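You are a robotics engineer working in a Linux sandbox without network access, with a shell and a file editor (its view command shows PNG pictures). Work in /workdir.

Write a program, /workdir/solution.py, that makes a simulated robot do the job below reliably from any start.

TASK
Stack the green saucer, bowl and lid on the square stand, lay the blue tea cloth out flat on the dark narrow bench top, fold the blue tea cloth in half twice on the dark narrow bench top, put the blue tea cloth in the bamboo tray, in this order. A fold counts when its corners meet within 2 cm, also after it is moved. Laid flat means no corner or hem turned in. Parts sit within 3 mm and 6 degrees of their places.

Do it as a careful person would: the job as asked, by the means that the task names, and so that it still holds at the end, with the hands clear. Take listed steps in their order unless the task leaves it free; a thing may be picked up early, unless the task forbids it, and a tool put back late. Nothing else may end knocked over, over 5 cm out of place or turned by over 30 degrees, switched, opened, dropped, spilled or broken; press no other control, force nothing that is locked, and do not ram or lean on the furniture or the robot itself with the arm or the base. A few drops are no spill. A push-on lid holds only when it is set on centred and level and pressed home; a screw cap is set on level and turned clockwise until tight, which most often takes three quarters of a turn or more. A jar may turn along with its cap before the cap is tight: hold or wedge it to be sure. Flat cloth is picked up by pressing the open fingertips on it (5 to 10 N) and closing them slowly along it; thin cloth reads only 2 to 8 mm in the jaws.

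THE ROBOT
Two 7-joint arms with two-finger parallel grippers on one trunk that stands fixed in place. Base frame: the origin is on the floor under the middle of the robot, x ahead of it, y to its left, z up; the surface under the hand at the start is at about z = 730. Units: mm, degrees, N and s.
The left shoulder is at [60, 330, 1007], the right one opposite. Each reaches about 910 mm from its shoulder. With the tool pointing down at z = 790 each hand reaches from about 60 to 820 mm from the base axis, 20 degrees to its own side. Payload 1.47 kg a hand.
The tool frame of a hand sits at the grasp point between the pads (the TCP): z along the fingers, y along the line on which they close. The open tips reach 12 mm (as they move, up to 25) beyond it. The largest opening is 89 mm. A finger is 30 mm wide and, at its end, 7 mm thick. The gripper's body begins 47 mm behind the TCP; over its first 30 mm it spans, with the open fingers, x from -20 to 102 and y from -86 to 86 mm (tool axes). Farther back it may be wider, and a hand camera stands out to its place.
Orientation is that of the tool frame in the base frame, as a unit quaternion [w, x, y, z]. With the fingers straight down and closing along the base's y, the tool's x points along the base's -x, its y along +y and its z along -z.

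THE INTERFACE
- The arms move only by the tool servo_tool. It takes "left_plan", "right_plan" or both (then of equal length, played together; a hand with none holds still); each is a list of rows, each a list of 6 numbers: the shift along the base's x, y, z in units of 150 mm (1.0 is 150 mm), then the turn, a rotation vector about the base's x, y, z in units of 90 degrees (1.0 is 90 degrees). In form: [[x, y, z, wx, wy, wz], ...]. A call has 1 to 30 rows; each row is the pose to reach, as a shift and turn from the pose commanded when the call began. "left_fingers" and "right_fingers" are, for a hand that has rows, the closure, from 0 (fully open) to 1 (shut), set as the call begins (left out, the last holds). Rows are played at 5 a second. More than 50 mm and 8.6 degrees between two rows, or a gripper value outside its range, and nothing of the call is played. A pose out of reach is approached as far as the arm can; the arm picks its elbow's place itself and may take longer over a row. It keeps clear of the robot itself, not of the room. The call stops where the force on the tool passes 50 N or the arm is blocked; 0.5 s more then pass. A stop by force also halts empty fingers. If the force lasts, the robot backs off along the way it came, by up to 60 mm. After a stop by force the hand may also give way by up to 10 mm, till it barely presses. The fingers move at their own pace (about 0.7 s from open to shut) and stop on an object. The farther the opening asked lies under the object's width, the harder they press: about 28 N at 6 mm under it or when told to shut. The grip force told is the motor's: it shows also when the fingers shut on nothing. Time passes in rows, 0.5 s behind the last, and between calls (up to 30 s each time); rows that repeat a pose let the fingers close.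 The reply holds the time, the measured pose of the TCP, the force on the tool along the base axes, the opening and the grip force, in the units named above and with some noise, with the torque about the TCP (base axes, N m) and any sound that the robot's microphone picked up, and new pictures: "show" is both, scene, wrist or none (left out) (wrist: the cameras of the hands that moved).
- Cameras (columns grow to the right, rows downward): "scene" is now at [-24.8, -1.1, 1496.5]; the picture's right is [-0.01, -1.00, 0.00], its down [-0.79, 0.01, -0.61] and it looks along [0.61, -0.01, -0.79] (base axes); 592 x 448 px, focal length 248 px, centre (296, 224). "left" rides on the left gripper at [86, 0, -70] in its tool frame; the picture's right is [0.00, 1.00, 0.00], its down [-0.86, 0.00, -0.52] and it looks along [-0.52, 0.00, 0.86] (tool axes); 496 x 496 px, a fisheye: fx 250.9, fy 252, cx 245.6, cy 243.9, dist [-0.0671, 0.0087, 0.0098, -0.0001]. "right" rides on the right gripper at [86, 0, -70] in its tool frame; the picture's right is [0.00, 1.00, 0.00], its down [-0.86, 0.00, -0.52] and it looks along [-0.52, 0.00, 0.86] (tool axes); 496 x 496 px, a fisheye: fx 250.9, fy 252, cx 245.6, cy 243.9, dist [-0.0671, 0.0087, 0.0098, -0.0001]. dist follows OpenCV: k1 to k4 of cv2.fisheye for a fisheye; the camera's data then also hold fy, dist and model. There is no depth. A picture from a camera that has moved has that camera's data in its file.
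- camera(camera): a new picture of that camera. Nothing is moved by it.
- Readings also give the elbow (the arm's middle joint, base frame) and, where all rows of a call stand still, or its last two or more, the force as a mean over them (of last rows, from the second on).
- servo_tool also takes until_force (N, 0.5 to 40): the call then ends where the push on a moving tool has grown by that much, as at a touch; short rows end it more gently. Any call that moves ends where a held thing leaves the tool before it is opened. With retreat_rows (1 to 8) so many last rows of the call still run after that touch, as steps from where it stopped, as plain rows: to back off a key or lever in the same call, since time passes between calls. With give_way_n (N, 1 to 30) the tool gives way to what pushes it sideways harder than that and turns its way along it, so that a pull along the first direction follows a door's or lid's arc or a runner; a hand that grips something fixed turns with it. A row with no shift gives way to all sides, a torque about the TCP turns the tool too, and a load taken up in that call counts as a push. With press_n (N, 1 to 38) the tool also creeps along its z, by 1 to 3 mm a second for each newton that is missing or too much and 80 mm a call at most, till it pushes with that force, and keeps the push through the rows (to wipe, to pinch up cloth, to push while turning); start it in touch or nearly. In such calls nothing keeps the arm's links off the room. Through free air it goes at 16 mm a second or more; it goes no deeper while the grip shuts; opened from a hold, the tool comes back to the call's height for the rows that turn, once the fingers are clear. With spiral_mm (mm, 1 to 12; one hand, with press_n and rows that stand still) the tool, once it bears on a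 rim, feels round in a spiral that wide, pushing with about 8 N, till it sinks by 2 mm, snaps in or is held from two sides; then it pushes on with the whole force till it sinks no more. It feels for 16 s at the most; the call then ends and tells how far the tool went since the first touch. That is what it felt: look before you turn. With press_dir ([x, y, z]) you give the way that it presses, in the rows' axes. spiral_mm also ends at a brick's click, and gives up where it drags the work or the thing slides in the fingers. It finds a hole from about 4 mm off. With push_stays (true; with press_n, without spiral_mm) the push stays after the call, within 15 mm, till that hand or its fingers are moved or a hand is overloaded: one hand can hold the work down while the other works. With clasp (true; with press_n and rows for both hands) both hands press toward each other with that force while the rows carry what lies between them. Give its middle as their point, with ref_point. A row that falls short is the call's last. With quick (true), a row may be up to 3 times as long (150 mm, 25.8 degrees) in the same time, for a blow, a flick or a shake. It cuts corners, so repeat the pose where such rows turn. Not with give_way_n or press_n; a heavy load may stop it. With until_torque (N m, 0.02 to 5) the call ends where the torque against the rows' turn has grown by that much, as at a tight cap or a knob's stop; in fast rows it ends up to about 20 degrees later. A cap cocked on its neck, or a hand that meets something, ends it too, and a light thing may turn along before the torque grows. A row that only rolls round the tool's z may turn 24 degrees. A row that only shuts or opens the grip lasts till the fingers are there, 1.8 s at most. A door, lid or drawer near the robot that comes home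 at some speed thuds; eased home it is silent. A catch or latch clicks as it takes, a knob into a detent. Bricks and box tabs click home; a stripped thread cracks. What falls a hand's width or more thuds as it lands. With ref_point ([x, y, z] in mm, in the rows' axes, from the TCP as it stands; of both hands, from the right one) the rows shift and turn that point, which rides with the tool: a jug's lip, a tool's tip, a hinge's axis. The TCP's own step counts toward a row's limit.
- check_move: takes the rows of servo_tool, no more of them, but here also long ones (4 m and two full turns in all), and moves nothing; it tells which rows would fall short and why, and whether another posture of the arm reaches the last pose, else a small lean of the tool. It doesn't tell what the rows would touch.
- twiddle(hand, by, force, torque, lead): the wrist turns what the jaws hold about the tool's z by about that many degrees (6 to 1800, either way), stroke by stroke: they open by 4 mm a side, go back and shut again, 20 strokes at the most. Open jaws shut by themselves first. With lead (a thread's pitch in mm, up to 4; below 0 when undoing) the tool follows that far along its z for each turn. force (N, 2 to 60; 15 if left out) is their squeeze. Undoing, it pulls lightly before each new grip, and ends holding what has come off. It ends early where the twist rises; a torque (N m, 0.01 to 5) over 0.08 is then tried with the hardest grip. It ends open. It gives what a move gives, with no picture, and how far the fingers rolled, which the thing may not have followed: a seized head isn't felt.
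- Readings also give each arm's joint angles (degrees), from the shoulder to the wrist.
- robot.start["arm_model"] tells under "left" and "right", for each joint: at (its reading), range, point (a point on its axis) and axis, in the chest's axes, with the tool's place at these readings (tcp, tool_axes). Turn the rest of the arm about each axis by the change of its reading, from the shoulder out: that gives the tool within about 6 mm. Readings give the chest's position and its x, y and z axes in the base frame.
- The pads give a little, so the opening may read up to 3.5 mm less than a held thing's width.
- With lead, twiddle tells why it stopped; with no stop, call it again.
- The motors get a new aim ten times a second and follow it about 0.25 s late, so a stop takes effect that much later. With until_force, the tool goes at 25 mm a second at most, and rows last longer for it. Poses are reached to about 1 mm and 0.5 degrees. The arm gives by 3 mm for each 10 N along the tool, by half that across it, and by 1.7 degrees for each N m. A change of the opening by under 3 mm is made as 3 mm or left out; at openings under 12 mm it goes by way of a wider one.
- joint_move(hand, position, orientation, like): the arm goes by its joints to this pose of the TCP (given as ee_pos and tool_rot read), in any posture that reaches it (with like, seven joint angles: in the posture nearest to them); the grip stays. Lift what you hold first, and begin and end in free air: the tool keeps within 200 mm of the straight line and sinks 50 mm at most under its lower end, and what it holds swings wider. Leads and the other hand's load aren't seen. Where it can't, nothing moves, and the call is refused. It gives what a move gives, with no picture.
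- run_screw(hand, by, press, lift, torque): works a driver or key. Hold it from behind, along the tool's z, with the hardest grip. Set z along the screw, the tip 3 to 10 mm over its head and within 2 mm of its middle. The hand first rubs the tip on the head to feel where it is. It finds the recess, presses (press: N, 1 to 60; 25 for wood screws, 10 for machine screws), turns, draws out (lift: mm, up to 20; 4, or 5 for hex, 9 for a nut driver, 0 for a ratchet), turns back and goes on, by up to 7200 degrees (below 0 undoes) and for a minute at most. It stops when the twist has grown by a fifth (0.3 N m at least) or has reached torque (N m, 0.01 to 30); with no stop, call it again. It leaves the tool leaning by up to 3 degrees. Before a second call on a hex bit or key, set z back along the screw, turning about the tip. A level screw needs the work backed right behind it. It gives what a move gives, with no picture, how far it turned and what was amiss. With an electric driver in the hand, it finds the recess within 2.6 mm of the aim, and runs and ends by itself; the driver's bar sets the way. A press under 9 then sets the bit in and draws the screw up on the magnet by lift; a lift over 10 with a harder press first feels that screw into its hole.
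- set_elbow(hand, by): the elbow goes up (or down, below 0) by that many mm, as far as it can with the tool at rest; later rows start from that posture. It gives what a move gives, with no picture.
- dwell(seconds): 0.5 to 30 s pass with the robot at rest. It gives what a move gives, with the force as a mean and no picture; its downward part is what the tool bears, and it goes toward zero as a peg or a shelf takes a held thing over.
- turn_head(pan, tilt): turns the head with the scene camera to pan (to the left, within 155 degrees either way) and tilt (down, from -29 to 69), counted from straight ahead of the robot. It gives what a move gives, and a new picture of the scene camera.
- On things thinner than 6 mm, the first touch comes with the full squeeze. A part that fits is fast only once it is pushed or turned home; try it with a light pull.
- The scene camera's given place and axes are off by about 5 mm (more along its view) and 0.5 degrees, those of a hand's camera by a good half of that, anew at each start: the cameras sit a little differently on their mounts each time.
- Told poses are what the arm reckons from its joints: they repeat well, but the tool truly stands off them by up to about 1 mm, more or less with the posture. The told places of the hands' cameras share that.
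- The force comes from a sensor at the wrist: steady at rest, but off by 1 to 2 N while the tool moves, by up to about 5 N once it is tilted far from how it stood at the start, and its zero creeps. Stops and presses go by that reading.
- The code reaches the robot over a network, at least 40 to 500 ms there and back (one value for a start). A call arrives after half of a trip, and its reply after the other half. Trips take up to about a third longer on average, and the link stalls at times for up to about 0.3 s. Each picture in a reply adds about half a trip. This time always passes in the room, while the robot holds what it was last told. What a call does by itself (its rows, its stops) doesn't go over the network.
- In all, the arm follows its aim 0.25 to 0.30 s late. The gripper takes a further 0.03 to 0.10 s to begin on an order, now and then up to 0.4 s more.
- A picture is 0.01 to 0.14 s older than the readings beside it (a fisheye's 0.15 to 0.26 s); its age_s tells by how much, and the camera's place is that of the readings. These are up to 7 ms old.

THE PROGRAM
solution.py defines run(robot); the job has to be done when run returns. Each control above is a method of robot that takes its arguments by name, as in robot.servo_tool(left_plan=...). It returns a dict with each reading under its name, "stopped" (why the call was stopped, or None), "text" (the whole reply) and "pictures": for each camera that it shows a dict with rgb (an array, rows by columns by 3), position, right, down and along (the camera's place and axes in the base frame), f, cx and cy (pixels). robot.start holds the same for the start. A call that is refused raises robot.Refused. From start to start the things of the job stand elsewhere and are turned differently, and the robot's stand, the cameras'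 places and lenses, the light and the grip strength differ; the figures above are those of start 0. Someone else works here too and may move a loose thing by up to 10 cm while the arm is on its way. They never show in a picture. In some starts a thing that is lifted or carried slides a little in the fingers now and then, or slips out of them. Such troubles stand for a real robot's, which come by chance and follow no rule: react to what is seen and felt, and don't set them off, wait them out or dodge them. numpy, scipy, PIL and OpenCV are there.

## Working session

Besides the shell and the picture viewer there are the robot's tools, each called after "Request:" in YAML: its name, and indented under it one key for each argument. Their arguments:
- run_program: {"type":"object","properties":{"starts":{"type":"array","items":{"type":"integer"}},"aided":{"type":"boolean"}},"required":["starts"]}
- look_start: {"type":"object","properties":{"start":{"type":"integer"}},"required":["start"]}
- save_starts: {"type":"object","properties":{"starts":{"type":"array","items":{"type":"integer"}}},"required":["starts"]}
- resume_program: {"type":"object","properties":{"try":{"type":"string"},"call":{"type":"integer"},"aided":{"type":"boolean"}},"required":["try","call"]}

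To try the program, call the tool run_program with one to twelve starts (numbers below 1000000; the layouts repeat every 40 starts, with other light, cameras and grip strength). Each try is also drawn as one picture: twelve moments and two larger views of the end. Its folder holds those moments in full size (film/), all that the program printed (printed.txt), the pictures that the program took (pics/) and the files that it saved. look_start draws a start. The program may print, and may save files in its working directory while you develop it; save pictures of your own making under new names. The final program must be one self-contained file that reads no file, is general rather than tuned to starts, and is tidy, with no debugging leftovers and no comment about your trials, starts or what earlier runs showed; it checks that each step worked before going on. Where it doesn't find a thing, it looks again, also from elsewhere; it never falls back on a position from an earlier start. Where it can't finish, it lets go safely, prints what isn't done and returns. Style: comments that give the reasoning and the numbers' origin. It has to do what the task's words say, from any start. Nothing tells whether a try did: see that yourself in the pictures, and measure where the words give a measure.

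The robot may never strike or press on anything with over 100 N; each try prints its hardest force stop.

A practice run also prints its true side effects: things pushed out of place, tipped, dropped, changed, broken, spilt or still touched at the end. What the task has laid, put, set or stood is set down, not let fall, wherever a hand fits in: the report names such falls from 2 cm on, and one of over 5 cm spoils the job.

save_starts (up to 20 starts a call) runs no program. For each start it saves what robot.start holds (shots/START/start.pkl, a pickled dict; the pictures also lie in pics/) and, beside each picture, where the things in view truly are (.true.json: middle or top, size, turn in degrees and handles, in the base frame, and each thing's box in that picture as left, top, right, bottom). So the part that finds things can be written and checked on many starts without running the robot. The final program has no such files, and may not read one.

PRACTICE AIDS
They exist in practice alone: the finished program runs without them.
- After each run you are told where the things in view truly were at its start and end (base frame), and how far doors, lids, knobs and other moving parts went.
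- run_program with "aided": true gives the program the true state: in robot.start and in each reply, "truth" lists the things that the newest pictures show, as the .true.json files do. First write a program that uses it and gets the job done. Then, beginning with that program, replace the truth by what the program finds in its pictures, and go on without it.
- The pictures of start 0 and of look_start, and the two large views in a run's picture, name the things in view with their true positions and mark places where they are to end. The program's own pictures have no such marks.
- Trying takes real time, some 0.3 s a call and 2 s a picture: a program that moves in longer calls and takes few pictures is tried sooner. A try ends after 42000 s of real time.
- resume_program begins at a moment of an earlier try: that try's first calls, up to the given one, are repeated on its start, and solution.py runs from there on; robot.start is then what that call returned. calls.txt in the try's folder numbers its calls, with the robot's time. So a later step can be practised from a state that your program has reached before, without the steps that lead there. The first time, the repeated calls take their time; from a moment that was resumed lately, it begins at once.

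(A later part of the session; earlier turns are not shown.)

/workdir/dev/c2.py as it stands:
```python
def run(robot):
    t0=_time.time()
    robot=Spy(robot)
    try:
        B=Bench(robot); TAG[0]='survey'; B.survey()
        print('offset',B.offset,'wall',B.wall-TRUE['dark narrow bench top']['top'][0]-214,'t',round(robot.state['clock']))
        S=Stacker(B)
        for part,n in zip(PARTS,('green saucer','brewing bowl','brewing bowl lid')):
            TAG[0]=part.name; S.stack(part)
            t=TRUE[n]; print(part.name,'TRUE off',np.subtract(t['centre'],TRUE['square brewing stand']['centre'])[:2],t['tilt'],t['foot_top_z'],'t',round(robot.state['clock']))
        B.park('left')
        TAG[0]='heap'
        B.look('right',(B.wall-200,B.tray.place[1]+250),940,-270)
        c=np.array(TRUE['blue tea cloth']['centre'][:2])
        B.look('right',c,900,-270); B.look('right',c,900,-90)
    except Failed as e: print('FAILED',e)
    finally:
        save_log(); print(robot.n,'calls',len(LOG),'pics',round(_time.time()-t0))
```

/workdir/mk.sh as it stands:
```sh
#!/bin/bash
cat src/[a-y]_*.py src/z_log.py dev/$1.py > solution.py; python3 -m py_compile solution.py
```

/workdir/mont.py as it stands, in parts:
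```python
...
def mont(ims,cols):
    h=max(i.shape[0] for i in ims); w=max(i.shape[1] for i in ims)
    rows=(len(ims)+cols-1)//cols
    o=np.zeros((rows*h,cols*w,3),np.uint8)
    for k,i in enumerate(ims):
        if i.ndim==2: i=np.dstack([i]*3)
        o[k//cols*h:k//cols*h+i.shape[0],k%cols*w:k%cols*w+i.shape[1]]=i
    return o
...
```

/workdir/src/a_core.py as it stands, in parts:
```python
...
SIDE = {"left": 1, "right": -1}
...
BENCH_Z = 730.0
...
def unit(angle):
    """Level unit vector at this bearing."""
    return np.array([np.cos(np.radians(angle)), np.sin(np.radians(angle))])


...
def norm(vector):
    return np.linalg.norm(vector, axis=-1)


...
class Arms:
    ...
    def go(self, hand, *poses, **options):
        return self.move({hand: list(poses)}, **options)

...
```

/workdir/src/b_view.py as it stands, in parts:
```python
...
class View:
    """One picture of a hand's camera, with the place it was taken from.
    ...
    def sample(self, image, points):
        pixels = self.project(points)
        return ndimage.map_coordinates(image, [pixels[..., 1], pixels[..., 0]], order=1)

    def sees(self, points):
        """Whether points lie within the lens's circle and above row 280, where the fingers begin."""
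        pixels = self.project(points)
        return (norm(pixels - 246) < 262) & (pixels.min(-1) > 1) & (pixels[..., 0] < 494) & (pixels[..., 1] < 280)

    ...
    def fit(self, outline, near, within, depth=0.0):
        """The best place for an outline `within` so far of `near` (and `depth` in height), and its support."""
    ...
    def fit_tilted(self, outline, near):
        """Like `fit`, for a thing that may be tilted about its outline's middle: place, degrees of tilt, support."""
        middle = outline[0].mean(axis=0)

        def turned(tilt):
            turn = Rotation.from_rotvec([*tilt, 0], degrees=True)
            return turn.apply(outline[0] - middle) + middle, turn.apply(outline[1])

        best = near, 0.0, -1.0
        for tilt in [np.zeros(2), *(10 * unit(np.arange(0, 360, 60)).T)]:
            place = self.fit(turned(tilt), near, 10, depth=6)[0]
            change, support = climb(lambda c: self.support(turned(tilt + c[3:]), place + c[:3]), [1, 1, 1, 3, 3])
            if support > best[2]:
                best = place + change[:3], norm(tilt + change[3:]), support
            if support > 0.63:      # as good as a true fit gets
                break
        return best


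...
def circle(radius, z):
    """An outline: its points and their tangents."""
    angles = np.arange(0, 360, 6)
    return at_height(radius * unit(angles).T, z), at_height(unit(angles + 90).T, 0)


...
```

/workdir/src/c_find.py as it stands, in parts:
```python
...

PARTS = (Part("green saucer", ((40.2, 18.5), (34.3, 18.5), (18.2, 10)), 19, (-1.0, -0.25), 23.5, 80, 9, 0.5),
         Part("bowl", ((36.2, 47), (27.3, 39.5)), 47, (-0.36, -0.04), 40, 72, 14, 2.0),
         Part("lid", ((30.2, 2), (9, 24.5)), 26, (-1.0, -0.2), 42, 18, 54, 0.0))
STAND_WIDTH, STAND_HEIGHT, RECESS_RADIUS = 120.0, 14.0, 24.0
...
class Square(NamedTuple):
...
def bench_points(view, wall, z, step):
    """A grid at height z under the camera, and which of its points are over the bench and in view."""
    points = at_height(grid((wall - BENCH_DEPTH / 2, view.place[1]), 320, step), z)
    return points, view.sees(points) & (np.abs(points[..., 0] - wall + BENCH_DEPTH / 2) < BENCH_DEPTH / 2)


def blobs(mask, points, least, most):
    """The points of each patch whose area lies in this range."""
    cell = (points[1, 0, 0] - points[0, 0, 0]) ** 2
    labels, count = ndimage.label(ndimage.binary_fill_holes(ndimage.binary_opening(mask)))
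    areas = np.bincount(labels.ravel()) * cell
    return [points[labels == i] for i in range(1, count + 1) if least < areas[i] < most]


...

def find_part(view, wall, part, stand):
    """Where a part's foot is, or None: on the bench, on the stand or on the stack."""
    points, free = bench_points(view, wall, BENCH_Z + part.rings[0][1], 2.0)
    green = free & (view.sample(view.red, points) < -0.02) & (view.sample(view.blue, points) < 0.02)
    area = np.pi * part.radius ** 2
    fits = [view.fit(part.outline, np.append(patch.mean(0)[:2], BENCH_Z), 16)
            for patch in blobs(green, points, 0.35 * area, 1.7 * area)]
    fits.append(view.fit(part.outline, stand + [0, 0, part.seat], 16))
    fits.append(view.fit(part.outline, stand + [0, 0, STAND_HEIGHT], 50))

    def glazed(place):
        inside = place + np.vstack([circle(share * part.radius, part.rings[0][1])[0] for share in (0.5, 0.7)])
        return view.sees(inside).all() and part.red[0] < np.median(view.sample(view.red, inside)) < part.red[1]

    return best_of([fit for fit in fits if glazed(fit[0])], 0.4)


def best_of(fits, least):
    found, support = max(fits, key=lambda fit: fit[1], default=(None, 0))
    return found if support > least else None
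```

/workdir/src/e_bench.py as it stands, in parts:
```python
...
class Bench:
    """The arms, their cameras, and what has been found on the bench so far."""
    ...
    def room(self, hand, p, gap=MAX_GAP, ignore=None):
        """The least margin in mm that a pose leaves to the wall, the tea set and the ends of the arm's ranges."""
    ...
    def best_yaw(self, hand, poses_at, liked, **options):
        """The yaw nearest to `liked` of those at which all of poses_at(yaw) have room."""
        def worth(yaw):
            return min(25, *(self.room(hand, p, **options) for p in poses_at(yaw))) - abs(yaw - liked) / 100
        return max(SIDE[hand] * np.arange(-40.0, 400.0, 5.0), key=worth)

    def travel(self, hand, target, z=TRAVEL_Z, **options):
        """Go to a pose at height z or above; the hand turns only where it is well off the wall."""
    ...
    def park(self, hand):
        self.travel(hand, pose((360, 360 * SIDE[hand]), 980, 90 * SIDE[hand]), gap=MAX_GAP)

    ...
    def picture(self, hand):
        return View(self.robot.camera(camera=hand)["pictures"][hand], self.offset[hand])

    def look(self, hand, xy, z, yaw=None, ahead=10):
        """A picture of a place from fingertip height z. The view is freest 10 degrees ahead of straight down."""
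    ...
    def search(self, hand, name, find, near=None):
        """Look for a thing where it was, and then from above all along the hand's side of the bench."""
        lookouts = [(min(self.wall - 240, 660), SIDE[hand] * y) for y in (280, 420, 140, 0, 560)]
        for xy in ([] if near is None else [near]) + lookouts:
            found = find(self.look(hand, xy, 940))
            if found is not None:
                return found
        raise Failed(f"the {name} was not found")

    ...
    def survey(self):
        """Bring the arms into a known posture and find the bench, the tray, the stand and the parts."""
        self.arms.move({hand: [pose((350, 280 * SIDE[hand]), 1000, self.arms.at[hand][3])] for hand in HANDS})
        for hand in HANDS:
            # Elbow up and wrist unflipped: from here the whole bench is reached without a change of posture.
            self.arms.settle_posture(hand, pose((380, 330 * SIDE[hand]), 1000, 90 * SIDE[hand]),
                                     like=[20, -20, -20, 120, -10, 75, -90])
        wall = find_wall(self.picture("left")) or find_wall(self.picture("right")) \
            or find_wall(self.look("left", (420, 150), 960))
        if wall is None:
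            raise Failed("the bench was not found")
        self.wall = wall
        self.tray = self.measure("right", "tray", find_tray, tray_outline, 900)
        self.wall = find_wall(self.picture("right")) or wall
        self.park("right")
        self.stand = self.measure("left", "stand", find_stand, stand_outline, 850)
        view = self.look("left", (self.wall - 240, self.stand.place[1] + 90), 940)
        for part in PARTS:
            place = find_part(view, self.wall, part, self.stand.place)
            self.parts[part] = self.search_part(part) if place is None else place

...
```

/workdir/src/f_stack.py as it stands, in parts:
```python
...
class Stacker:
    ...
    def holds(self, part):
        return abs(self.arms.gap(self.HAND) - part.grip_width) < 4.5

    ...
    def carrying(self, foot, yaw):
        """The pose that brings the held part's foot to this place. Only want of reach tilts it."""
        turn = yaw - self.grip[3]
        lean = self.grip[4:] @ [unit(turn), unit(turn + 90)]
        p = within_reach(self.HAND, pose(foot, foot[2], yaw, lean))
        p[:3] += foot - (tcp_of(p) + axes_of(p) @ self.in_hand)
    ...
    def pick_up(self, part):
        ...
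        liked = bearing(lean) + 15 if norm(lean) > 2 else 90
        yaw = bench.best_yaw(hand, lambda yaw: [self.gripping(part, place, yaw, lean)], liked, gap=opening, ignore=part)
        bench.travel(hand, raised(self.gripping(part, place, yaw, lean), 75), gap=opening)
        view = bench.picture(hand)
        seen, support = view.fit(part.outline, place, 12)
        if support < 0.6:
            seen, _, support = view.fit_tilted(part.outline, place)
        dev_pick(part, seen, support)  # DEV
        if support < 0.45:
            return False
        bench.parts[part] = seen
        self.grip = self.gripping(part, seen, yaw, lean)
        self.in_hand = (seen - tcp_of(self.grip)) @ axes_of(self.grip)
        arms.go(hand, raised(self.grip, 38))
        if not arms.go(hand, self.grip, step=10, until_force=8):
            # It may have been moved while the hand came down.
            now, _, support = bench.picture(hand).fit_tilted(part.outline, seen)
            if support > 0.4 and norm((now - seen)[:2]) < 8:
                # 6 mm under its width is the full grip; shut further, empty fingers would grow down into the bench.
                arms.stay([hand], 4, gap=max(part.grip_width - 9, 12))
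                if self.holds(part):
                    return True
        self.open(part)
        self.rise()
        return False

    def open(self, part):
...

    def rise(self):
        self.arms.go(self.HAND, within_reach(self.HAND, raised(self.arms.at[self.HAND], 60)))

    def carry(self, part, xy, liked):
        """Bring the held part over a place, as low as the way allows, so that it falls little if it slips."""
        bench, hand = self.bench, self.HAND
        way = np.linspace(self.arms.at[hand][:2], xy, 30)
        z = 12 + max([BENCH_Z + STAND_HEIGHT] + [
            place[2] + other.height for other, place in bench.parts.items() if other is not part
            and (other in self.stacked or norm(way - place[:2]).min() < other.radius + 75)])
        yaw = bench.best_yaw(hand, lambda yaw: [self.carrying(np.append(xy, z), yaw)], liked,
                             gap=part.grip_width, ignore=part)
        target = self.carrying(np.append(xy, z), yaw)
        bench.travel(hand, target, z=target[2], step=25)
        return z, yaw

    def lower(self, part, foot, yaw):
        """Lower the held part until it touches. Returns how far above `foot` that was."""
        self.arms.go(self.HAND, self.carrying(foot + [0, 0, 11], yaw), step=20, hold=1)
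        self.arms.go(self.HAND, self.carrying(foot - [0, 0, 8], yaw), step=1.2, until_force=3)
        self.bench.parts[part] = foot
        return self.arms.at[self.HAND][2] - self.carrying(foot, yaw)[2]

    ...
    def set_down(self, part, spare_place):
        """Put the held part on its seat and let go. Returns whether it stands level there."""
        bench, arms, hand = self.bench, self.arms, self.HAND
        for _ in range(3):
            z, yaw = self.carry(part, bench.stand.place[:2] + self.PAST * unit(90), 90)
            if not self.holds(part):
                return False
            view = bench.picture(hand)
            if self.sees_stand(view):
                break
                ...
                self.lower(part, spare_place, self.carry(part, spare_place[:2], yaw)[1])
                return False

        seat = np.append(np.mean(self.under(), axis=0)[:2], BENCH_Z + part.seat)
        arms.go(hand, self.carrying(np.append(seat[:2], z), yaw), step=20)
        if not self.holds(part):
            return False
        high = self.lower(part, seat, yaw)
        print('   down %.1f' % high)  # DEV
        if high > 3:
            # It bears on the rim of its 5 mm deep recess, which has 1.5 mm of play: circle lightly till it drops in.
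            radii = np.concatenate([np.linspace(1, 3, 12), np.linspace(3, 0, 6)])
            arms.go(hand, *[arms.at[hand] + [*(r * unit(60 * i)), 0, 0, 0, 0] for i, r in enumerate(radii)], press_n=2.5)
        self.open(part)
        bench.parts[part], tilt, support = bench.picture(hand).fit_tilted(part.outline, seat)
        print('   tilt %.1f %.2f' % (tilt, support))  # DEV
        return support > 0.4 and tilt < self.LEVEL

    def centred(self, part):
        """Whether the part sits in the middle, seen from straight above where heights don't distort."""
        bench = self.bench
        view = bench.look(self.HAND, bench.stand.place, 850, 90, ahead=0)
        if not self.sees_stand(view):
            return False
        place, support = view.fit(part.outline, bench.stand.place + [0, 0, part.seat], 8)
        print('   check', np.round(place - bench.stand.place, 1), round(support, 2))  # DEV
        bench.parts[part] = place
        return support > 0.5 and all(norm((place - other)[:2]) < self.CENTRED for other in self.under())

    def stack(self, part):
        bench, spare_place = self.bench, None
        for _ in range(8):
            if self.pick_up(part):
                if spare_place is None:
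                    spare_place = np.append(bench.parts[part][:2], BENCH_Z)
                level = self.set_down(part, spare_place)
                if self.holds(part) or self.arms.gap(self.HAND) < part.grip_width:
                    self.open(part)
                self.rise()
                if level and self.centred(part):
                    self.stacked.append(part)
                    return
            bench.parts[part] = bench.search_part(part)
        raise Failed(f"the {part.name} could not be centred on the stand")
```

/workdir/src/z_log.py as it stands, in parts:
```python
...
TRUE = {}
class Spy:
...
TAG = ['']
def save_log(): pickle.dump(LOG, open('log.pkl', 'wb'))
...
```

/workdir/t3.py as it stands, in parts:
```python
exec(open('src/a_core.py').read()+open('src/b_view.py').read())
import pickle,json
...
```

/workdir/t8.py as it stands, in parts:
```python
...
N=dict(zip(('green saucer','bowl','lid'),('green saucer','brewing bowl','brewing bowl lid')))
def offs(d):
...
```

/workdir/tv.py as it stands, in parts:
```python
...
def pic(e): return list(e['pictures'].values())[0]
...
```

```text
   HAND lid rel err along 0.4 across 0.5 z 0.9 tilt 2.3 0.59 slid [-0.8 -0.2 -0.9]
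   down 0.6
   tilt 7.3 0.62
   HAND lid rel err along 1.4 across 0.4 z 0.1 tilt 2.5 0.60 slid [-0.3  0.2 -0.1]
   down -0.0
   tilt 5.5 0.62
   HAND lid rel err along 1.5 across 0.3 z 0.1 tilt 2.4 0.61 slid [-1.1 -0.1 -0.2]
   down 0.6
   tilt 7.3 0.63
   HAND lid rel err along 1.1 across 0.3 z 0.5 tilt 3.1 0.61 slid [ 0.4  0.  -1.3]
   down 1.0
   tilt 8.8 0.62
   HAND lid rel err along 1.5 across -0.2 z 0.5 tilt 2.3 0.61 slid [-0.3  0.2 -0.4]
   down 0.9
   tilt 8.9 0.62
   HAND lid rel err along 1.3 across 0.0 z 0.9 tilt 2.6 0.61 slid [-0.8  0.4 -0.6]
   down 0.5
   tilt 9.3 0.62
FAILED the lid could not be centred on the stand
183 calls 59 pics 302

start 14: the program ran to its end; ended at 288 s after 184 calls; force stops 0; side effects: none; picture: runs/030_start14/film.png
truly, at the start (base frame, mm): square brewing stand middle [450.0, 235.0, 737.0], turned 70.0 degrees; green saucer middle [540.0, 384.0, 739.0], turned -53.0 degrees; brewing bowl middle [341.0, 385.0, 753.0], turned 80.0 degrees; brewing bowl lid middle [280.0, 249.0, 743.0], turned 8.0 degrees; blue tea cloth middle [492.0, 17.0, 746.0], its own corners [[465.0, -48.0, 731.0], [453.0, 80.0, 732.0], [569.0, 110.0, 737.0], [497.0, -110.0, 731.0]], 34% lying open; dark narrow bench top top [424.0, -265.0, 730.0], turned -90.0 degrees; cloth tray top [400.0, -255.0, 735.0], turned -90.0 degrees; bamboo tray middle [400.0, -255.0, 739.0], turned -90.0 degrees
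truly, at the end (base frame, mm): square brewing stand middle [450.0, 235.0, 737.0], turned 70.0 degrees; green saucer middle [450.0, 235.0, 748.0], turned -13.0 degrees; brewing bowl middle [450.0, 235.0, 767.0], turned 79.0 degrees; brewing bowl lid middle [450.0, 235.0, 797.0], turned 9.0 degrees; blue tea cloth middle [492.0, 17.0, 746.0], its own corners [[465.0, -48.0, 731.0], [453.0, 80.0, 732.0], [569.0, 110.0, 737.0], [497.0, -110.0, 731.0]], 34% lying open; dark narrow bench top top [424.0, -265.0, 730.0], turned -90.0 degrees; cloth tray top [400.0, -255.0, 735.0], turned -90.0 degrees; upper lantern storey middle [310.0, -455.0, 750.0], turned -90.0 degrees; bamboo tray middle [400.0, -255.0, 739.0], turned -90.0 degrees; large lantern roof middle [435.0, -500.0, 753.0], turned -90.0 degrees; finished pagoda lantern middle [577.0, -530.0, 869.0], turned -90.0 degrees; lantern floor middle [310.0, -555.0, 745.0], turned -90.0 degrees; frog finial middle [300.0, -670.0, 746.0], turned -90.0 degrees; lantern plinth middle [439.0, -680.0, 748.0], turned -90.0 degrees
offset {'left': array([ 2.34276578, -0.53452288,  4.44898027]), 'right': array([ 2.10034665,  2.75090062, -4.89951102])} wall 7.0 t 42
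   HAND green saucer rel err along 0.3 across 0.5 z 0.7 tilt 0.4 0.65 slid [-0.9  1.  -0.7]
   down 0.8
   tilt 0.3 0.68
   check [-0.1 -0.5  9. ] 0.7
green saucer TRUE off [0. 0.] 0 [739.0, 758.0] t 73
   HAND bowl rel err along 1.2 across 0.2 z -0.3 tilt 0.8 0.69 slid [-1.5  0.9  1. ]
   down -1.0
   tilt 1.0 0.70
   check [ 0.2 -0.4 14. ] 0.77
bowl TRUE off [0. 0.] 0 [744.0, 791.0] t 96
   HAND lid rel err along -0.0 across 0.2 z 1.0 tilt 3.2 0.62 slid [ 1.2  0.9 -1.4]
   down 1.4
   tilt 8.8 0.63
   HAND lid rel err along 0.4 across 0.8 z 1.6 tilt 3.1 0.61 slid [ 0.9  1.2 -1.8]
   down 1.6
   tilt 9.2 0.63
   HAND lid rel err along -0.4 across 0.5 z 2.3 tilt 3.1 0.62 slid [ 0.9  0.3 -2. ]
   down 2.0
   tilt 7.0 0.65
   HAND lid rel err along 0.1 across -0.1 z 1.9 tilt 3.1 0.62 slid [ 0.7  0.7 -1.9]
   down 1.4
   tilt 6.4 0.64
   HAND lid rel err along -0.0 across 0.8 z 1.9 tilt 2.3 0.61 slid [ 0.8  0.3 -1.9]
   down 1.7
   tilt 7.1 0.64
   HAND lid rel err along -0.5 across 0.9 z 1.9 tilt 2.4 0.63 slid [ 0.5  0.8 -1.9]
   down 1.5
   tilt 9.5 0.64
   HAND lid rel err along 0.3 across 0.1 z 1.7 tilt 2.6 0.62 slid [ 1.1  0.5 -1.5]
   down 1.5
   tilt 7.2 0.65
   HAND lid rel err along -0.4 across 0.9 z 1.3 tilt 2.7 0.63 slid [ 0.2  0.9 -1. ]
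   down 1.5
   tilt 8.8 0.63
FAILED the lid could not be centred on the stand
184 calls 59 pics 315

start 27: the program ran to its end; ended at 249 s after 130 calls; force stops 0; side effects: none; picture: runs/030_start27/film.png
truly, at the start (base frame, mm): square brewing stand middle [726.0, 199.0, 737.0], turned -67.0 degrees; green saucer middle [768.0, 401.0, 739.0], turned 50.0 degrees; brewing bowl middle [622.0, 358.0, 753.0], turned -130.0 degrees; brewing bowl lid middle [569.0, 234.0, 743.0], turned -73.0 degrees; blue tea cloth middle [777.0, 60.0, 745.0], its own corners [[768.0, 8.0, 731.0], [742.0, 120.0, 731.0], [881.0, 114.0, 731.0], [794.0, -67.0, 731.0]], 30% lying open; dark narrow bench top top [724.0, -265.0, 730.0], turned -90.0 degrees; cloth tray top [700.0, -255.0, 735.0], turned -90.0 degrees; small pink petal middle [488.0, 697.0, 769.0], turned 0.0 degrees; small pink petal middle [488.0, 765.0, 769.0], turned 0.0 degrees; small pink petal middle [558.0, 731.0, 769.0], turned 0.0 degrees; small pink petal middle [488.0, 833.0, 769.0], turned 0.0 degrees; lotus bud middle [627.0, 713.0, 796.0], turned -90.0 degrees; petal rack middle [553.0, 765.0, 740.0], turned -90.0 degrees; small pink petal middle [558.0, 799.0, 769.0], turned 0.0 degrees; seed pod middle [628.0, 825.0, 771.0], turned 90.0 degrees; bamboo tray middle [700.0, -255.0, 739.0], turned -90.0 degrees
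truly, at the end (base frame, mm): square brewing stand middle [726.0, 199.0, 737.0], turned -67.0 degrees; green saucer middle [727.0, 201.0, 748.0], turned 42.0 degrees; brewing bowl middle [726.0, 200.0, 767.0], turned -130.0 degrees; brewing bowl lid middle [727.0, 200.0, 797.0], turned -74.0 degrees; blue tea cloth middle [777.0, 60.0, 745.0], its own corners [[768.0, 8.0, 731.0], [742.0, 120.0, 731.0], [881.0, 114.0, 731.0], [794.0, -67.0, 731.0]], 30% lying open; dark narrow bench top top [724.0, -265.0, 730.0], turned -90.0 degrees; cloth tray top [700.0, -255.0, 735.0], turned -90.0 degrees; bamboo tray middle [700.0, -255.0, 739.0], turned -90.0 degrees; small pink petal middle [488.0, 697.0, 769.0], turned 0.0 degrees
offset {'left': array([-1.25877857,  1.35452225,  4.53478113]), 'right': array([ 4.77174493,  2.85150604, -2.083162  ])} wall 9.0 t 51
   HAND green saucer rel err along 0.8 across -0.3 z 0.8 tilt 2.7 0.65 slid [-1.3  1.1 -0.2]
   down 1.5
   tilt 0.6 0.68
   check [ 0.8 -0.9  9. ] 0.7
green saucer TRUE off [ 1. -1.] 0 [739.0, 758.0] t 83
   HAND bowl rel err along -0.0 across 0.2 z -0.4 tilt 0.6 0.65 slid [-0.4  1.1 -0. ]
   down 4.9
   tilt 0.6 0.69
   check [ 0.1  0.7 14. ] 0.77
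bowl TRUE off [1. 1.] 0 [744.0, 791.0] t 114
   HAND lid rel err along -0.5 across 0.4 z 1.4 tilt 2.3 0.62 slid [ 0.4  0.9 -2.3]
   down 1.3
   tilt 7.9 0.63
   HAND lid rel err along -0.4 across 0.8 z 1.6 tilt 2.4 0.61 slid [ 0.3  0.6 -1.3]
   down 1.1
   tilt 7.2 0.64
   HAND lid rel err along -1.0 across 0.4 z 1.4 tilt 1.6 0.61 slid [ 0.4  0.9 -1. ]
   down 1.2
   tilt 7.7 0.65
   HAND lid rel err along -0.7 across 0.4 z 1.7 tilt 2.5 0.61 slid [ 0.4  0.9 -1. ]
   down 1.3
   tilt 0.7 0.63
   check [ 0.  0. 54.] 0.74
lid TRUE off [1. 1.] 0 [784.0, 810.0] t 225
130 calls 42 pics 255

start 32: the program ran to its end; ended at 303 s after 206 calls; force stops 0; side effects: none; picture: runs/030_start32/film.png
truly, at the start (base frame, mm): square brewing stand middle [548.0, 199.0, 737.0], turned 180.0 degrees; green saucer middle [671.0, 455.0, 739.0], turned -135.0 degrees; brewing bowl middle [524.0, 510.0, 753.0], turned 169.0 degrees; brewing bowl lid middle [522.0, 413.0, 743.0], turned 60.0 degrees; blue tea cloth middle [741.0, 96.0, 746.0], its own corners [[746.0, 44.0, 731.0], [696.0, 150.0, 731.0], [823.0, 196.0, 731.0], [768.0, -34.0, 731.0]], 36% lying open; dark narrow bench top top [674.0, -165.0, 730.0], turned -90.0 degrees; cloth tray top [650.0, -155.0, 735.0], turned -90.0 degrees; bamboo tray middle [650.0, -155.0, 739.0], turned -90.0 degrees; upper lantern storey middle [560.0, -355.0, 750.0], turned -90.0 degrees
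truly, at the end (base frame, mm): square brewing stand middle [548.0, 199.0, 737.0], turned 180.0 degrees; green saucer middle [548.0, 198.0, 748.0], turned 160.0 degrees; brewing bowl middle [548.0, 199.0, 767.0], turned 169.0 degrees; brewing bowl lid middle [548.0, 199.0, 797.0], turned 59.0 degrees; blue tea cloth middle [741.0, 96.0, 746.0], its own corners [[746.0, 44.0, 731.0], [696.0, 150.0, 731.0], [823.0, 196.0, 731.0], [768.0, -34.0, 731.0]], 36% lying open; dark narrow bench top top [674.0, -165.0, 730.0], turned -90.0 degrees; cloth tray top [650.0, -155.0, 735.0], turned -90.0 degrees; bamboo tray middle [650.0, -155.0, 739.0], turned -90.0 degrees
offset {'left': array([ 1.592598  ,  1.25862839, -6.64065029]), 'right': array([-0.60862259,  2.29176908, -6.0828032 ])} wall 13.0 t 42
   HAND green saucer rel err along 1.5 across 0.6 z -0.4 tilt 0.8 0.65 slid [0.3 0.7 1.4]
   down -0.5
   tilt 0.4 0.70
   check [ 0.2 -0.7  9. ] 0.7
green saucer TRUE off [ 0. -1.] 0 [739.0, 758.0] t 86
   hover err [   5.  -101.1  -21.1] 0.45
   HAND bowl rel err along 1.8 across 0.3 z -0.9 tilt 0.9 0.70 slid [-2.6  0.3  1.6]
   down -1.6
   tilt 0.9 0.72
   check [ 0.1 -0.1 14. ] 0.78
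bowl TRUE off [0. 0.] 0 [744.0, 791.0] t 115
   HAND lid rel err along -0.5 across -0.1 z 1.3 tilt 1.8 0.61 slid [-0.7  0.4 -0.8]
   down 0.9
   tilt 8.1 0.65
   HAND lid rel err along -0.2 across 0.4 z 1.6 tilt 1.4 0.63 slid [ 0.9  0.5 -0.9]
   down 0.9
   tilt 4.7 0.66
   HAND lid rel err along -0.2 across 0.6 z 1.7 tilt 1.5 0.62 slid [ 1.   0.5 -1.4]
   down 1.4
   tilt 9.0 0.64
   HAND lid rel err along -0.3 across 0.7 z 1.6 tilt 1.7 0.61 slid [ 0.7  0.5 -0.8]
   down 1.3
   tilt 6.8 0.65
   HAND lid rel err along 0.0 across 0.4 z 0.9 tilt 0.9 0.62 slid [ 0.3  0.8 -0.9]
   down 1.1
   tilt 8.7 0.64
   HAND lid rel err along -0.1 across 0.5 z 1.0 tilt 1.7 0.61 slid [ 0.4  0.4 -1. ]
   down 1.0
   tilt 8.7 0.64
   HAND lid rel err along -0.1 across 0.1 z 1.3 tilt 1.8 0.62 slid [ 0.3  0.5 -1.5]
   down 1.4
   tilt 8.1 0.65
   HAND lid rel err along 0.4 across 0.0 z 1.5 tilt 2.0 0.61 slid [ 0.7  0.3 -1.5]
   down 1.5
   tilt 1.3 0.63
   check [-0.3 -0.2 54. ] 0.75
lid TRUE off [0. 0.] 0 [784.0, 810.0] t 283
206 calls 67 pics 327

start 34: the program ran to its end; ended at 282 s after 184 calls; force stops 0; side effects: none; picture: runs/030_start34/film.png
truly, at the start (base frame, mm): square brewing stand middle [529.0, 230.0, 737.0], turned -96.0 degrees; green saucer middle [666.0, 430.0, 739.0], turned -27.0 degrees; brewing bowl middle [415.0, 362.0, 753.0], turned -25.0 degrees; brewing bowl lid middle [373.0, 218.0, 743.0], turned -29.0 degrees; blue tea cloth middle [532.0, 19.0, 745.0], its own corners [[497.0, -33.0, 731.0], [535.0, 80.0, 731.0], [626.0, 98.0, 742.0], [509.0, -108.0, 731.0]], 32% lying open; dark narrow bench top top [524.0, -265.0, 730.0], turned -90.0 degrees; cloth tray top [500.0, -255.0, 735.0], turned -90.0 degrees; bamboo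 tray middle [500.0, -255.0, 739.0], turned -90.0 degrees; upper lantern storey middle [410.0, -455.0, 750.0], turned -90.0 degrees
truly, at the end (base frame, mm): square brewing stand middle [529.0, 230.0, 737.0], turned -96.0 degrees; green saucer middle [529.0, 229.0, 748.0], turned 73.0 degrees; brewing bowl middle [529.0, 229.0, 767.0], turned -25.0 degrees; brewing bowl lid middle [529.0, 229.0, 797.0], turned -30.0 degrees; blue tea cloth middle [532.0, 19.0, 745.0], its own corners [[497.0, -33.0, 731.0], [535.0, 80.0, 731.0], [626.0, 98.0, 742.0], [509.0, -108.0, 731.0]], 32% lying open; dark narrow bench top top [524.0, -265.0, 730.0], turned -90.0 degrees; cloth tray top [500.0, -255.0, 735.0], turned -90.0 degrees; upper lantern storey middle [410.0, -455.0, 750.0], turned -90.0 degrees; bamboo tray middle [500.0, -255.0, 739.0], turned -90.0 degrees; lantern floor middle [410.0, -555.0, 745.0], turned -90.0 degrees; large lantern roof middle [535.0, -500.0, 753.0], turned -90.0 degrees; finished pagoda lantern middle [678.0, -530.0, 869.0], turned -90.0 degrees; frog finial middle [400.0, -670.0, 746.0], turned -90.0 degrees
offset {'left': array([-0.36184139,  2.38375221, -0.68925073]), 'right': array([ 2.08093851,  0.85143679, -3.48678959])} wall 9.0 t 40
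   HAND green saucer rel err along 1.3 across -1.1 z 0.3 tilt 0.2 0.60 slid [-0.7  0.1  0.5]
   down -0.1
   tilt 0.2 0.65
   check [ 0.2 -0.7  9. ] 0.68
green saucer TRUE off [ 0. -1.] 0 [739.0, 758.0] t 74
   HAND bowl rel err along 1.5 across -1.0 z -0.4 tilt 0.5 0.62 slid [-0.6 -0.3  0.8]
   down -0.8
   tilt 0.7 0.64
   check [ 0.   0.5 14. ] 0.75
bowl TRUE off [0. 0.] 0 [744.0, 791.0] t 96
   HAND lid rel err along 0.8 across -0.5 z 1.1 tilt 1.6 0.61 slid [ 0.3  0.  -0.9]
   down 1.1
   tilt 4.8 0.64
   HAND lid rel err along 1.4 across -0.2 z 0.7 tilt 1.1 0.58 slid [ 0.4 -0.1 -0.4]
   down 0.9
   tilt 6.6 0.63
   HAND lid rel err along 0.5 across -0.9 z 1.5 tilt 1.6 0.58 slid [ 1.   0.1 -2.1]
   down 1.3
   tilt 7.0 0.63
   HAND lid rel err along 2.0 across 0.2 z 0.5 tilt 1.5 0.61 slid [ 0.1  0.1 -0.2]
   down 0.6
   tilt 6.9 0.63
   HAND lid rel err along 1.1 across -0.4 z 1.2 tilt 1.7 0.64 slid [ 0.6 -0.  -0.6]
   down 0.9
   tilt 8.4 0.63
   HAND lid rel err along 1.4 across -1.1 z 1.1 tilt 0.9 0.60 slid [-0.4 -0.3 -1.5]
   down 1.1
   tilt 7.6 0.62
   HAND lid rel err along 0.2 across -0.7 z 1.5 tilt 1.4 0.61 slid [ 0.6 -0.2 -1.7]
   down 1.8
   tilt 5.3 0.64
   HAND lid rel err along 1.1 across 0.0 z -0.0 tilt 1.2 0.62 slid [ 0.2  0.3 -0.2]
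   down 0.2
   tilt 8.0 0.62
FAILED the lid could not be centred on the stand
184 calls 59 pics 316

start 38: the program ran to its end; ended at 270 s after 184 calls; force stops 0; side effects: none; picture: runs/030_start38/film.png
truly, at the start (base frame, mm): square brewing stand middle [726.0, 221.0, 737.0], turned 75.0 degrees; green saucer middle [783.0, 386.0, 739.0], turned -177.0 degrees; brewing bowl middle [588.0, 378.0, 753.0], turned -145.0 degrees; brewing bowl lid middle [502.0, 260.0, 743.0], turned -172.0 degrees; blue tea cloth middle [677.0, 3.0, 748.0], its own corners [[682.0, -51.0, 731.0], [629.0, 62.0, 731.0], [706.0, 109.0, 743.0], [745.0, -90.0, 731.0]], 29% lying open; dark narrow bench top top [624.0, -265.0, 730.0], turned -90.0 degrees; cloth tray top [600.0, -255.0, 735.0], turned -90.0 degrees; bamboo tray middle [600.0, -255.0, 739.0], turned -90.0 degrees
truly, at the end (base frame, mm): square brewing stand middle [726.0, 221.0, 737.0], turned 75.0 degrees; green saucer middle [726.0, 221.0, 748.0], turned -108.0 degrees; brewing bowl middle [726.0, 221.0, 767.0], turned -144.0 degrees; brewing bowl lid middle [726.0, 220.0, 797.0], turned -171.0 degrees; blue tea cloth middle [677.0, 3.0, 748.0], its own corners [[682.0, -51.0, 731.0], [629.0, 62.0, 731.0], [706.0, 109.0, 743.0], [745.0, -90.0, 731.0]], 29% lying open; dark narrow bench top top [624.0, -265.0, 730.0], turned -90.0 degrees; cloth tray top [600.0, -255.0, 735.0], turned -90.0 degrees; upper lantern storey middle [510.0, -455.0, 750.0], turned -90.0 degrees; lantern floor middle [510.0, -555.0, 745.0], turned -90.0 degrees; bamboo tray middle [600.0, -255.0, 739.0], turned -90.0 degrees; large lantern roof middle [635.0, -500.0, 753.0], turned -90.0 degrees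; frog finial middle [500.0, -670.0, 746.0], turned -90.0 degrees
offset {'left': array([ 4.04749728,  2.23026866, -3.0593155 ]), 'right': array([-1.13274709,  4.90688996, -8.16902388])} wall 13.0 t 40
   HAND green saucer rel err along 1.2 across 0.3 z -0.4 tilt 0.2 0.65 slid [-2.7  1.   0.7]
   down 0.1
   tilt 0.4 0.67
   check [-0.1 -0.   9. ] 0.69
green saucer TRUE off [0. 0.] 0 [739.0, 758.0] t 72
   HAND bowl rel err along 2.3 across 0.2 z -2.3 tilt 0.7 0.66 slid [-3.2  1.1  2.5]
   down -1.7
   tilt 0.5 0.68
   check [-0.1 -0.5 14. ] 0.76
bowl TRUE off [0. 0.] 0 [744.0, 791.0] t 93
   HAND lid rel err along 0.1 across 0.7 z 1.1 tilt 1.0 0.59 slid [ 0.1  0.7 -0.6]
   down 0.4
   tilt 5.8 0.64
   HAND lid rel err along -0.5 across 0.7 z 1.2 tilt 2.2 0.58 slid [-0.2  0.8 -1.1]
   down 1.0
   tilt 5.4 0.65
   HAND lid rel err along -0.6 across 0.1 z 1.3 tilt 1.0 0.59 slid [ 1.1  0.9 -1.7]
   down 1.3
   tilt 8.3 0.64
   HAND lid rel err along 0.0 across 0.0 z 1.6 tilt 0.9 0.58 slid [ 0.7  0.9 -1.3]
   down 1.4
   tilt 7.5 0.66
   HAND lid rel err along 0.8 across 0.7 z 0.4 tilt 1.1 0.60 slid [-0.3  0.8 -0.8]
   down 0.5
   tilt 8.8 0.65
   HAND lid rel err along 0.4 across 0.4 z 0.6 tilt 0.7 0.61 slid [ 0.5  1.2 -0.1]
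   down 0.6
   tilt 10.2 0.65
   HAND lid rel err along 1.3 across -0.3 z -0.0 tilt 1.5 0.59 slid [ 1.   0.6 -1.1]
   down 0.5
   tilt 4.5 0.65
   HAND lid rel err along 0.4 across -0.1 z 1.1 tilt 0.4 0.60 slid [-0.   0.9 -0.6]
   down 0.8
   tilt 7.9 0.65
FAILED the lid could not be centred on the stand
184 calls 59 pics 305
```

```bash
cd /workdir; rm -rf runs/030_*/pics; cat > t9.py <<'EOF'
from t8 import *
ims=[]
for d,sel in (('runs/030_start32',lambda L:[i for i,e in enumerate(L) if e['tag']=='survey'][-1:]+[i for i,e in enumerate(L) if e['tag']=='bowl'][:4]),('runs/030_start3',lambda L:list(range(len(L)-9,len(L)-4)))):
    L,off=offs(d)
    for i in sel(L):
        e=L[i]; ims.append(cv2.resize(np.ascontiguousarray(pic(e)['rgb'][:,:,::-1]),None,fx=.6,fy=.6)); T=e['truth']
        print(i,e['state']['left_ee_pos'],[T.get(n,{}).get('centre') for n in N.values()])
cv2.imwrite('v/a.png',mont(ims,5))
# all survey pictures: supports and tints
import glob
_b=best_of
for d in sorted(glob.glob('runs/030_*')):
    L,off=offs(d); e=[e for e in L if e['tag']=='survey' and 'left' in e['pictures']][-1]; v=View(pic(e),off); T=e['truth']; o=[]
    for part in PARTS:
        r=[]
        for q in PARTS:
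            if N[q.name] not in T: r.append('     --     '); continue
            c=np.r_[T[N[q.name]]['centre'][:2],730.]; p,s=v.fit(part.outline,c,16)
            ins=p+np.vstack([circle(sh*part.radius,part.rings[0][1])[0] for sh in (.5,.7)])
            r.append('%.2f %5.2f%s'%(s,np.median(v.sample(v.red,ins)),' ' if v.sees(ins).all() else '!'))
        o.append(' '.join(r))
    print(d[-2:],' | '.join(o))
EOF
python3 t9.py
```

```text
8 [660.7, 256.0, 965.4] [[671.0, 455.0, 739.0], [524.0, 510.0, 753.0], [522.0, 413.0, 743.0]]
17 [536.3, 405.4, 844.3] [[548.0, 198.0, 748.0], [524.0, 510.0, 753.0], [522.0, 413.0, 743.0]]
18 [507.2, 418.6, 965.2] [[548.0, 198.0, 748.0], [524.0, 510.0, 753.0], [522.0, 413.0, 743.0]]
19 [523.8, 509.1, 845.1] [[548.0, 198.0, 748.0], [524.0, 510.0, 753.0], [522.0, 413.0, 743.0]]
20 [523.7, 509.3, 770.4] [[548.0, 198.0, 748.0], [524.0, 510.0, 753.0], [522.0, 413.0, 743.0]]
43 [498.7, 212.5, 825.5] [[500.0, 213.0, 748.0], [499.0, 212.0, 767.0], [499.0, 213.0, 797.0]]
44 [498.8, 244.9, 965.1] [[500.0, 213.0, 748.0], [499.0, 212.0, 767.0], [493.0, 309.0, 743.0]]
45 [498.4, 202.9, 900.3] [[500.0, 213.0, 748.0], [499.0, 212.0, 767.0], [493.0, 309.0, 743.0]]
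46 [498.7, 235.2, 964.8] [[500.0, 213.0, 748.0], [499.0, 212.0, 767.0], [493.0, 309.0, 743.0]]
47 [499.1, 198.9, 900.7] [[500.0, 213.0, 748.0], [499.0, 212.0, 767.0], [493.0, 309.0, 743.0]]
12 0.64 -0.44  0.47 -0.21  0.26 -0.01  | 0.48 -0.44  0.74 -0.21  0.44 -0.30  | 0.31 -0.42  0.45 -0.23  0.77 -0.34 
14 0.66 -0.46  0.52 -0.22  0.28 -0.28  | 0.55 -0.46  0.78 -0.22  0.44 -0.31  | 0.38 -0.45  0.40 -0.21  0.80 -0.33 
t2 -0.00  0.00! -0.00  0.00! -0.00  0.00! | -0.00  0.00! -0.00  0.00! -0.00  0.00! | -0.00  0.00! -0.00  0.00! -0.00  0.00!
27 0.68 -0.42  0.51 -0.21  0.29 -0.05  | 0.48 -0.42  0.77 -0.21  0.44 -0.32  | 0.32 -0.45  0.38 -0.20  0.79 -0.31 
t3 0.63 -0.47  0.44 -0.21  0.30 -0.14  | 0.54 -0.47  0.71 -0.22  0.40 -0.36  | 0.38 -0.46  0.43 -0.24  0.78 -0.36 
32 0.66 -0.44  0.19 -0.05! 0.28 -0.16  | 0.49 -0.43  0.24  0.00! 0.44 -0.33  | 0.40 -0.46  0.24  0.01! 0.80 -0.32 
34 0.66 -0.44  0.46 -0.21  0.24 -0.27  | 0.56 -0.45  0.77 -0.22  0.44 -0.30  | 0.40 -0.43  0.35 -0.22  0.75 -0.32 
38 0.66 -0.44  0.50 -0.21  0.27 -0.11  | 0.58 -0.44  0.75 -0.21  0.42 -0.33  | 0.36 -0.44  0.51 -0.22  0.79 -0.35 
t4 0.68 -0.45  0.48 -0.22  0.32 -0.11  | 0.55 -0.46  0.77 -0.21  0.49 -0.30  | 0.34 -0.47  0.45 -0.23  0.76 -0.33 
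t6 -0.00  0.00! 0.03  0.00! 0.46 -0.20  | -0.00  0.00! 0.01  0.00! 0.15  0.01  | -0.00  0.00! 0.04  0.00! 0.24 -0.21 
t7 0.66 -0.42  0.46 -0.20  0.26 -0.07  | 0.50 -0.42  0.74 -0.20  0.45 -0.24  | 0.31 -0.44  0.40 -0.18  0.68 -0.30 
t8 0.67 -0.46  0.49 -0.20  0.29 -0.10  | 0.53 -0.45  0.76 -0.21  0.44 -0.27  | 0.32 -0.47  0.44 -0.22  0.66 -0.32 
```

View /workdir/v/a.png

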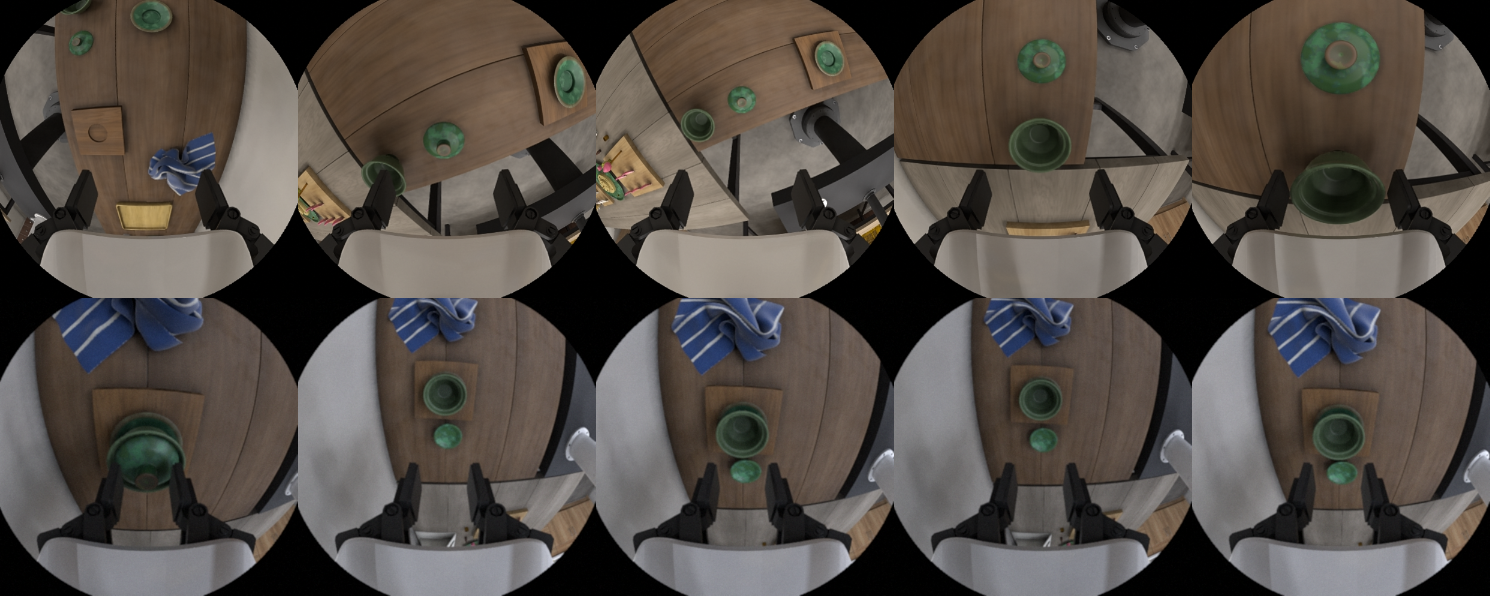

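```bash
cd /workdir; python3 - <<'EOF'
import re
s=open('src/c_find.py').read()
s=s.replace("19, (-1.0, -0.25), 23.5, 80, 9, 0.5)","19, (-0.7, -0.33), 23.5, 80, 9, 0.9)").replace("(-0.36, -0.04), 40, 72, 14, 2.0)","(-0.32, -0.08), 40, 72, 14, 1.8)").replace("(-1.0, -0.2), 42, 18, 54, 0.0)","(-0.55, -0.2), 42, 18, 54, 0.4)")
a=s.index('def find_part'); b=s.index('def best_of')
s=s[:a]+'''def glazed(view, part, place):
    """Whether the part's green is seen at this place."""
    inside = place + np.vstack([circle(share * part.radius, part.rings[0][1])[0] for share in (0.5, 0.7)])
    return view.sees(inside).all() and part.red[0] < np.median(view.sample(view.red, inside)) < part.red[1]


def find_part(view, wall, part, stand):
    """Where a part's foot is, or None: on the bench, or else on the stand, where it may sit askew."""
    points, free = bench_points(view, wall, BENCH_Z + part.rings[0][1], 2.0)
    green = free & (view.sample(view.red, points) < -0.02) & (view.sample(view.blue, points) < 0.02)
    area = np.pi * part.radius ** 2
    fits = [view.fit(part.outline, np.append(patch.mean(0)[:2], BENCH_Z), 16)
            for patch in blobs(green, points, 0.35 * area, 1.7 * area)]
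    # A part's own outline has a support of 0.63 or more, and that of another part seldom over 0.55.
    found = best_of([fit for fit in fits if glazed(view, part, fit[0]) and norm(fit[0] - stand) > 70], 0.55)
    if found is None:
        starts = (view.fit(part.outline, stand + [0, 0, z], 60)[0] for z in (part.seat, STAND_HEIGHT))
        fits = [view.fit_tilted(part.outline, start)[::2] for start in starts]
        found = best_of([fit for fit in fits if glazed(view, part, fit[0]) and fit[0][2] > BENCH_Z + 3], 0.55)
    return found


'''+s[b:]
open('src/c_find.py','w').write(s)
s=open('src/b_view.py').read()
s=s.replace("            if support > best[2]:\n","            if support > best[2] and abs(place[2] + change[2] - near[2]) < 12:\n")
open('src/b_view.py','w').write(s)
s=open('src/e_bench.py').read()
s=s.replace('''self.stand.place[1] + 90), 940)''','''self.stand.place[1] + 110), 940, 90)''')
s=s.replace('''        for xy in ([] if near is None else [near]) + lookouts:
            found = find(self.look(hand, xy, 940))
''','''        for xy in ([] if near is None else [near]) + lookouts:
            found = find(self.look(hand, xy, 940, 90 * SIDE[hand]))
''')
open('src/e_bench.py','w').write(s)
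s=open('src/f_stack.py').read()
s=s.replace("if support < 0.45:\n            return False\n        bench.parts[part] = seen","if support < 0.5:\n            return False\n        bench.parts[part] = seen")
a=s.index('    def carry('); b=s.index('    def lower(')
s=s[:a]+'''    def clearance(self, part, start, end):
        """The lowest height of the held part's foot that clears all that stands along a way."""
        way = np.linspace(start[:2], end[:2], 30)
        things = [(self.bench.stand.place, STAND_WIDTH / np.sqrt(2), STAND_HEIGHT)] + [
            (place, other.radius, other.height) for other, place in self.bench.parts.items() if other is not part]
        return 12 + max([BENCH_Z] + [place[2] + height for place, radius, height in things
                                     if norm(way - place[:2]).min() < radius + part.radius + 30])

    def carry(self, part, xy, liked):
        """Bring the held part over a place, as low as each leg of the way allows: if it slips, it falls little."""
        bench, hand = self.bench, self.HAND
        start = self.arms.at[hand][:2]
        z = self.clearance(part, xy, xy)
        yaw = bench.best_yaw(hand, lambda yaw: [self.carrying(np.append(xy, z), yaw)], liked,
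                             gap=part.grip_width, ignore=part)
        way = np.linspace(start, xy, 20)
        last_low = [p for p in way[1:] if self.clearance(part, start, p) < z - 20][-1:]
        for p in last_low:
            target = self.carrying(np.append(p, self.clearance(part, start, p)), self.arms.at[hand][3])
            if bench.room(hand, target, part.grip_width, part) > 10:
                bench.travel(hand, target, z=target[2], step=25)
        if self.holds(part):
            z = self.clearance(part, self.arms.at[hand], xy)
            target = self.carrying(np.append(xy, z), yaw)
            bench.travel(hand, target, z=target[2], step=25)
        return z, yaw

'''+s[b:]
a=s.index("        print('   down %.1f'"); b=s.index('    def centred')
s=s[:a]+'''        dprint('   down %.1f' % high)  # DEV
        if high < 3:
            return True
        # It bears on the rim of its 5 mm deep recess, which has 1.5 mm of play: circle lightly till it drops in.
        radii = np.concatenate([np.linspace(1, 3, 12), np.linspace(3, 0, 6)])
        arms.go(hand, *[arms.at[hand] + [*(r * unit(60 * i)), 0, 0, 0, 0] for i, r in enumerate(radii)], press_n=2.5)
        self.open(part)
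        bench.parts[part], tilt, support = bench.picture(hand).fit_tilted(part.outline, seat)
        dprint('   tilt %.1f %.2f' % (tilt, support))  # DEV
        return support > 0.4 and tilt < self.LEVEL

'''+s[b:]
s=s.replace('''"""Put the held part on its seat and let go. Returns whether it stands level there."""''','''"""Put the held part on its seat. Returns whether it sank into it."""''')
s=s.replace('''                level = self.set_down(part, spare_place)
                if self.holds(part) or self.arms.gap(self.HAND) < part.grip_width:
                    self.open(part)
                self.rise()
                if level and self.centred(part):''','''                seated = self.set_down(part, spare_place)
                self.let_go(part)
                if seated and self.centred(part):''')
s=s.replace('''        self.open(part)
        self.rise()
        return False
''','''        self.let_go(part)
        return False
''').replace('''    def rise(self):
''','''    def let_go(self, part):
        self.open(part)
''')
s=s.replace("        print('   check'","        dprint('   check'")
open('src/f_stack.py','w').write(s)
s=open('src/z_log.py').read()
s=s.replace("print('   ","dprint('   ")
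s+='''
_DF=[None]
def dprint(*a):
    if _DF[0] is None: _DF[0]=open('dev.txt','w')
    print(*a,file=_DF[0],flush=True)
np.set_printoptions(precision=1,suppress=True,linewidth=200)
'''
open('src/z_log.py','w').write(s)
s=open('dev/c2.py').read()
s=s.replace("print('offset'","dprint('offset'").replace("print(part.name,'TRUE off'","dprint(part.name,'TRUE off'")
s=s.replace("        B=Bench(robot); TAG[0]='survey'; B.survey()\n","""        B=Bench(robot); TAG[0]='survey'; B.survey()
""")
open('dev/c2.py','w').write(s)
open('dev/c5.py','w').write('''def run(robot):
    robot=Spy(robot)
    B=Bench(robot); TAG[0]='survey'
    B.search_part=lambda p: None
    B.survey(); B.parts={}
    B.park('left'); TAG[0]='heap'
    B.look('right',(B.wall-200,B.tray.place[1]+250),940,-270)
    c=np.array(TRUE['blue tea cloth']['centre'][:2])
    B.look('right',c,900,-270); B.look('right',c,900,-90)
    pickle.dump(dict(offset=B.offset,wall=B.wall),open('cal.pkl','wb')); save_log()
''')
EOF
./mk.sh c2; grep -n "def clearance" -A3 src/f_stack.py | head -5
```

```text
77:    def clearance(self, part, start, end):
78-        """The lowest height of the held part's foot that clears all that stands along a way."""
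79-        way = np.linspace(start[:2], end[:2], 30)
80-        things = [(self.bench.stand.place, STAND_WIDTH / np.sqrt(2), STAND_HEIGHT)] + [
```

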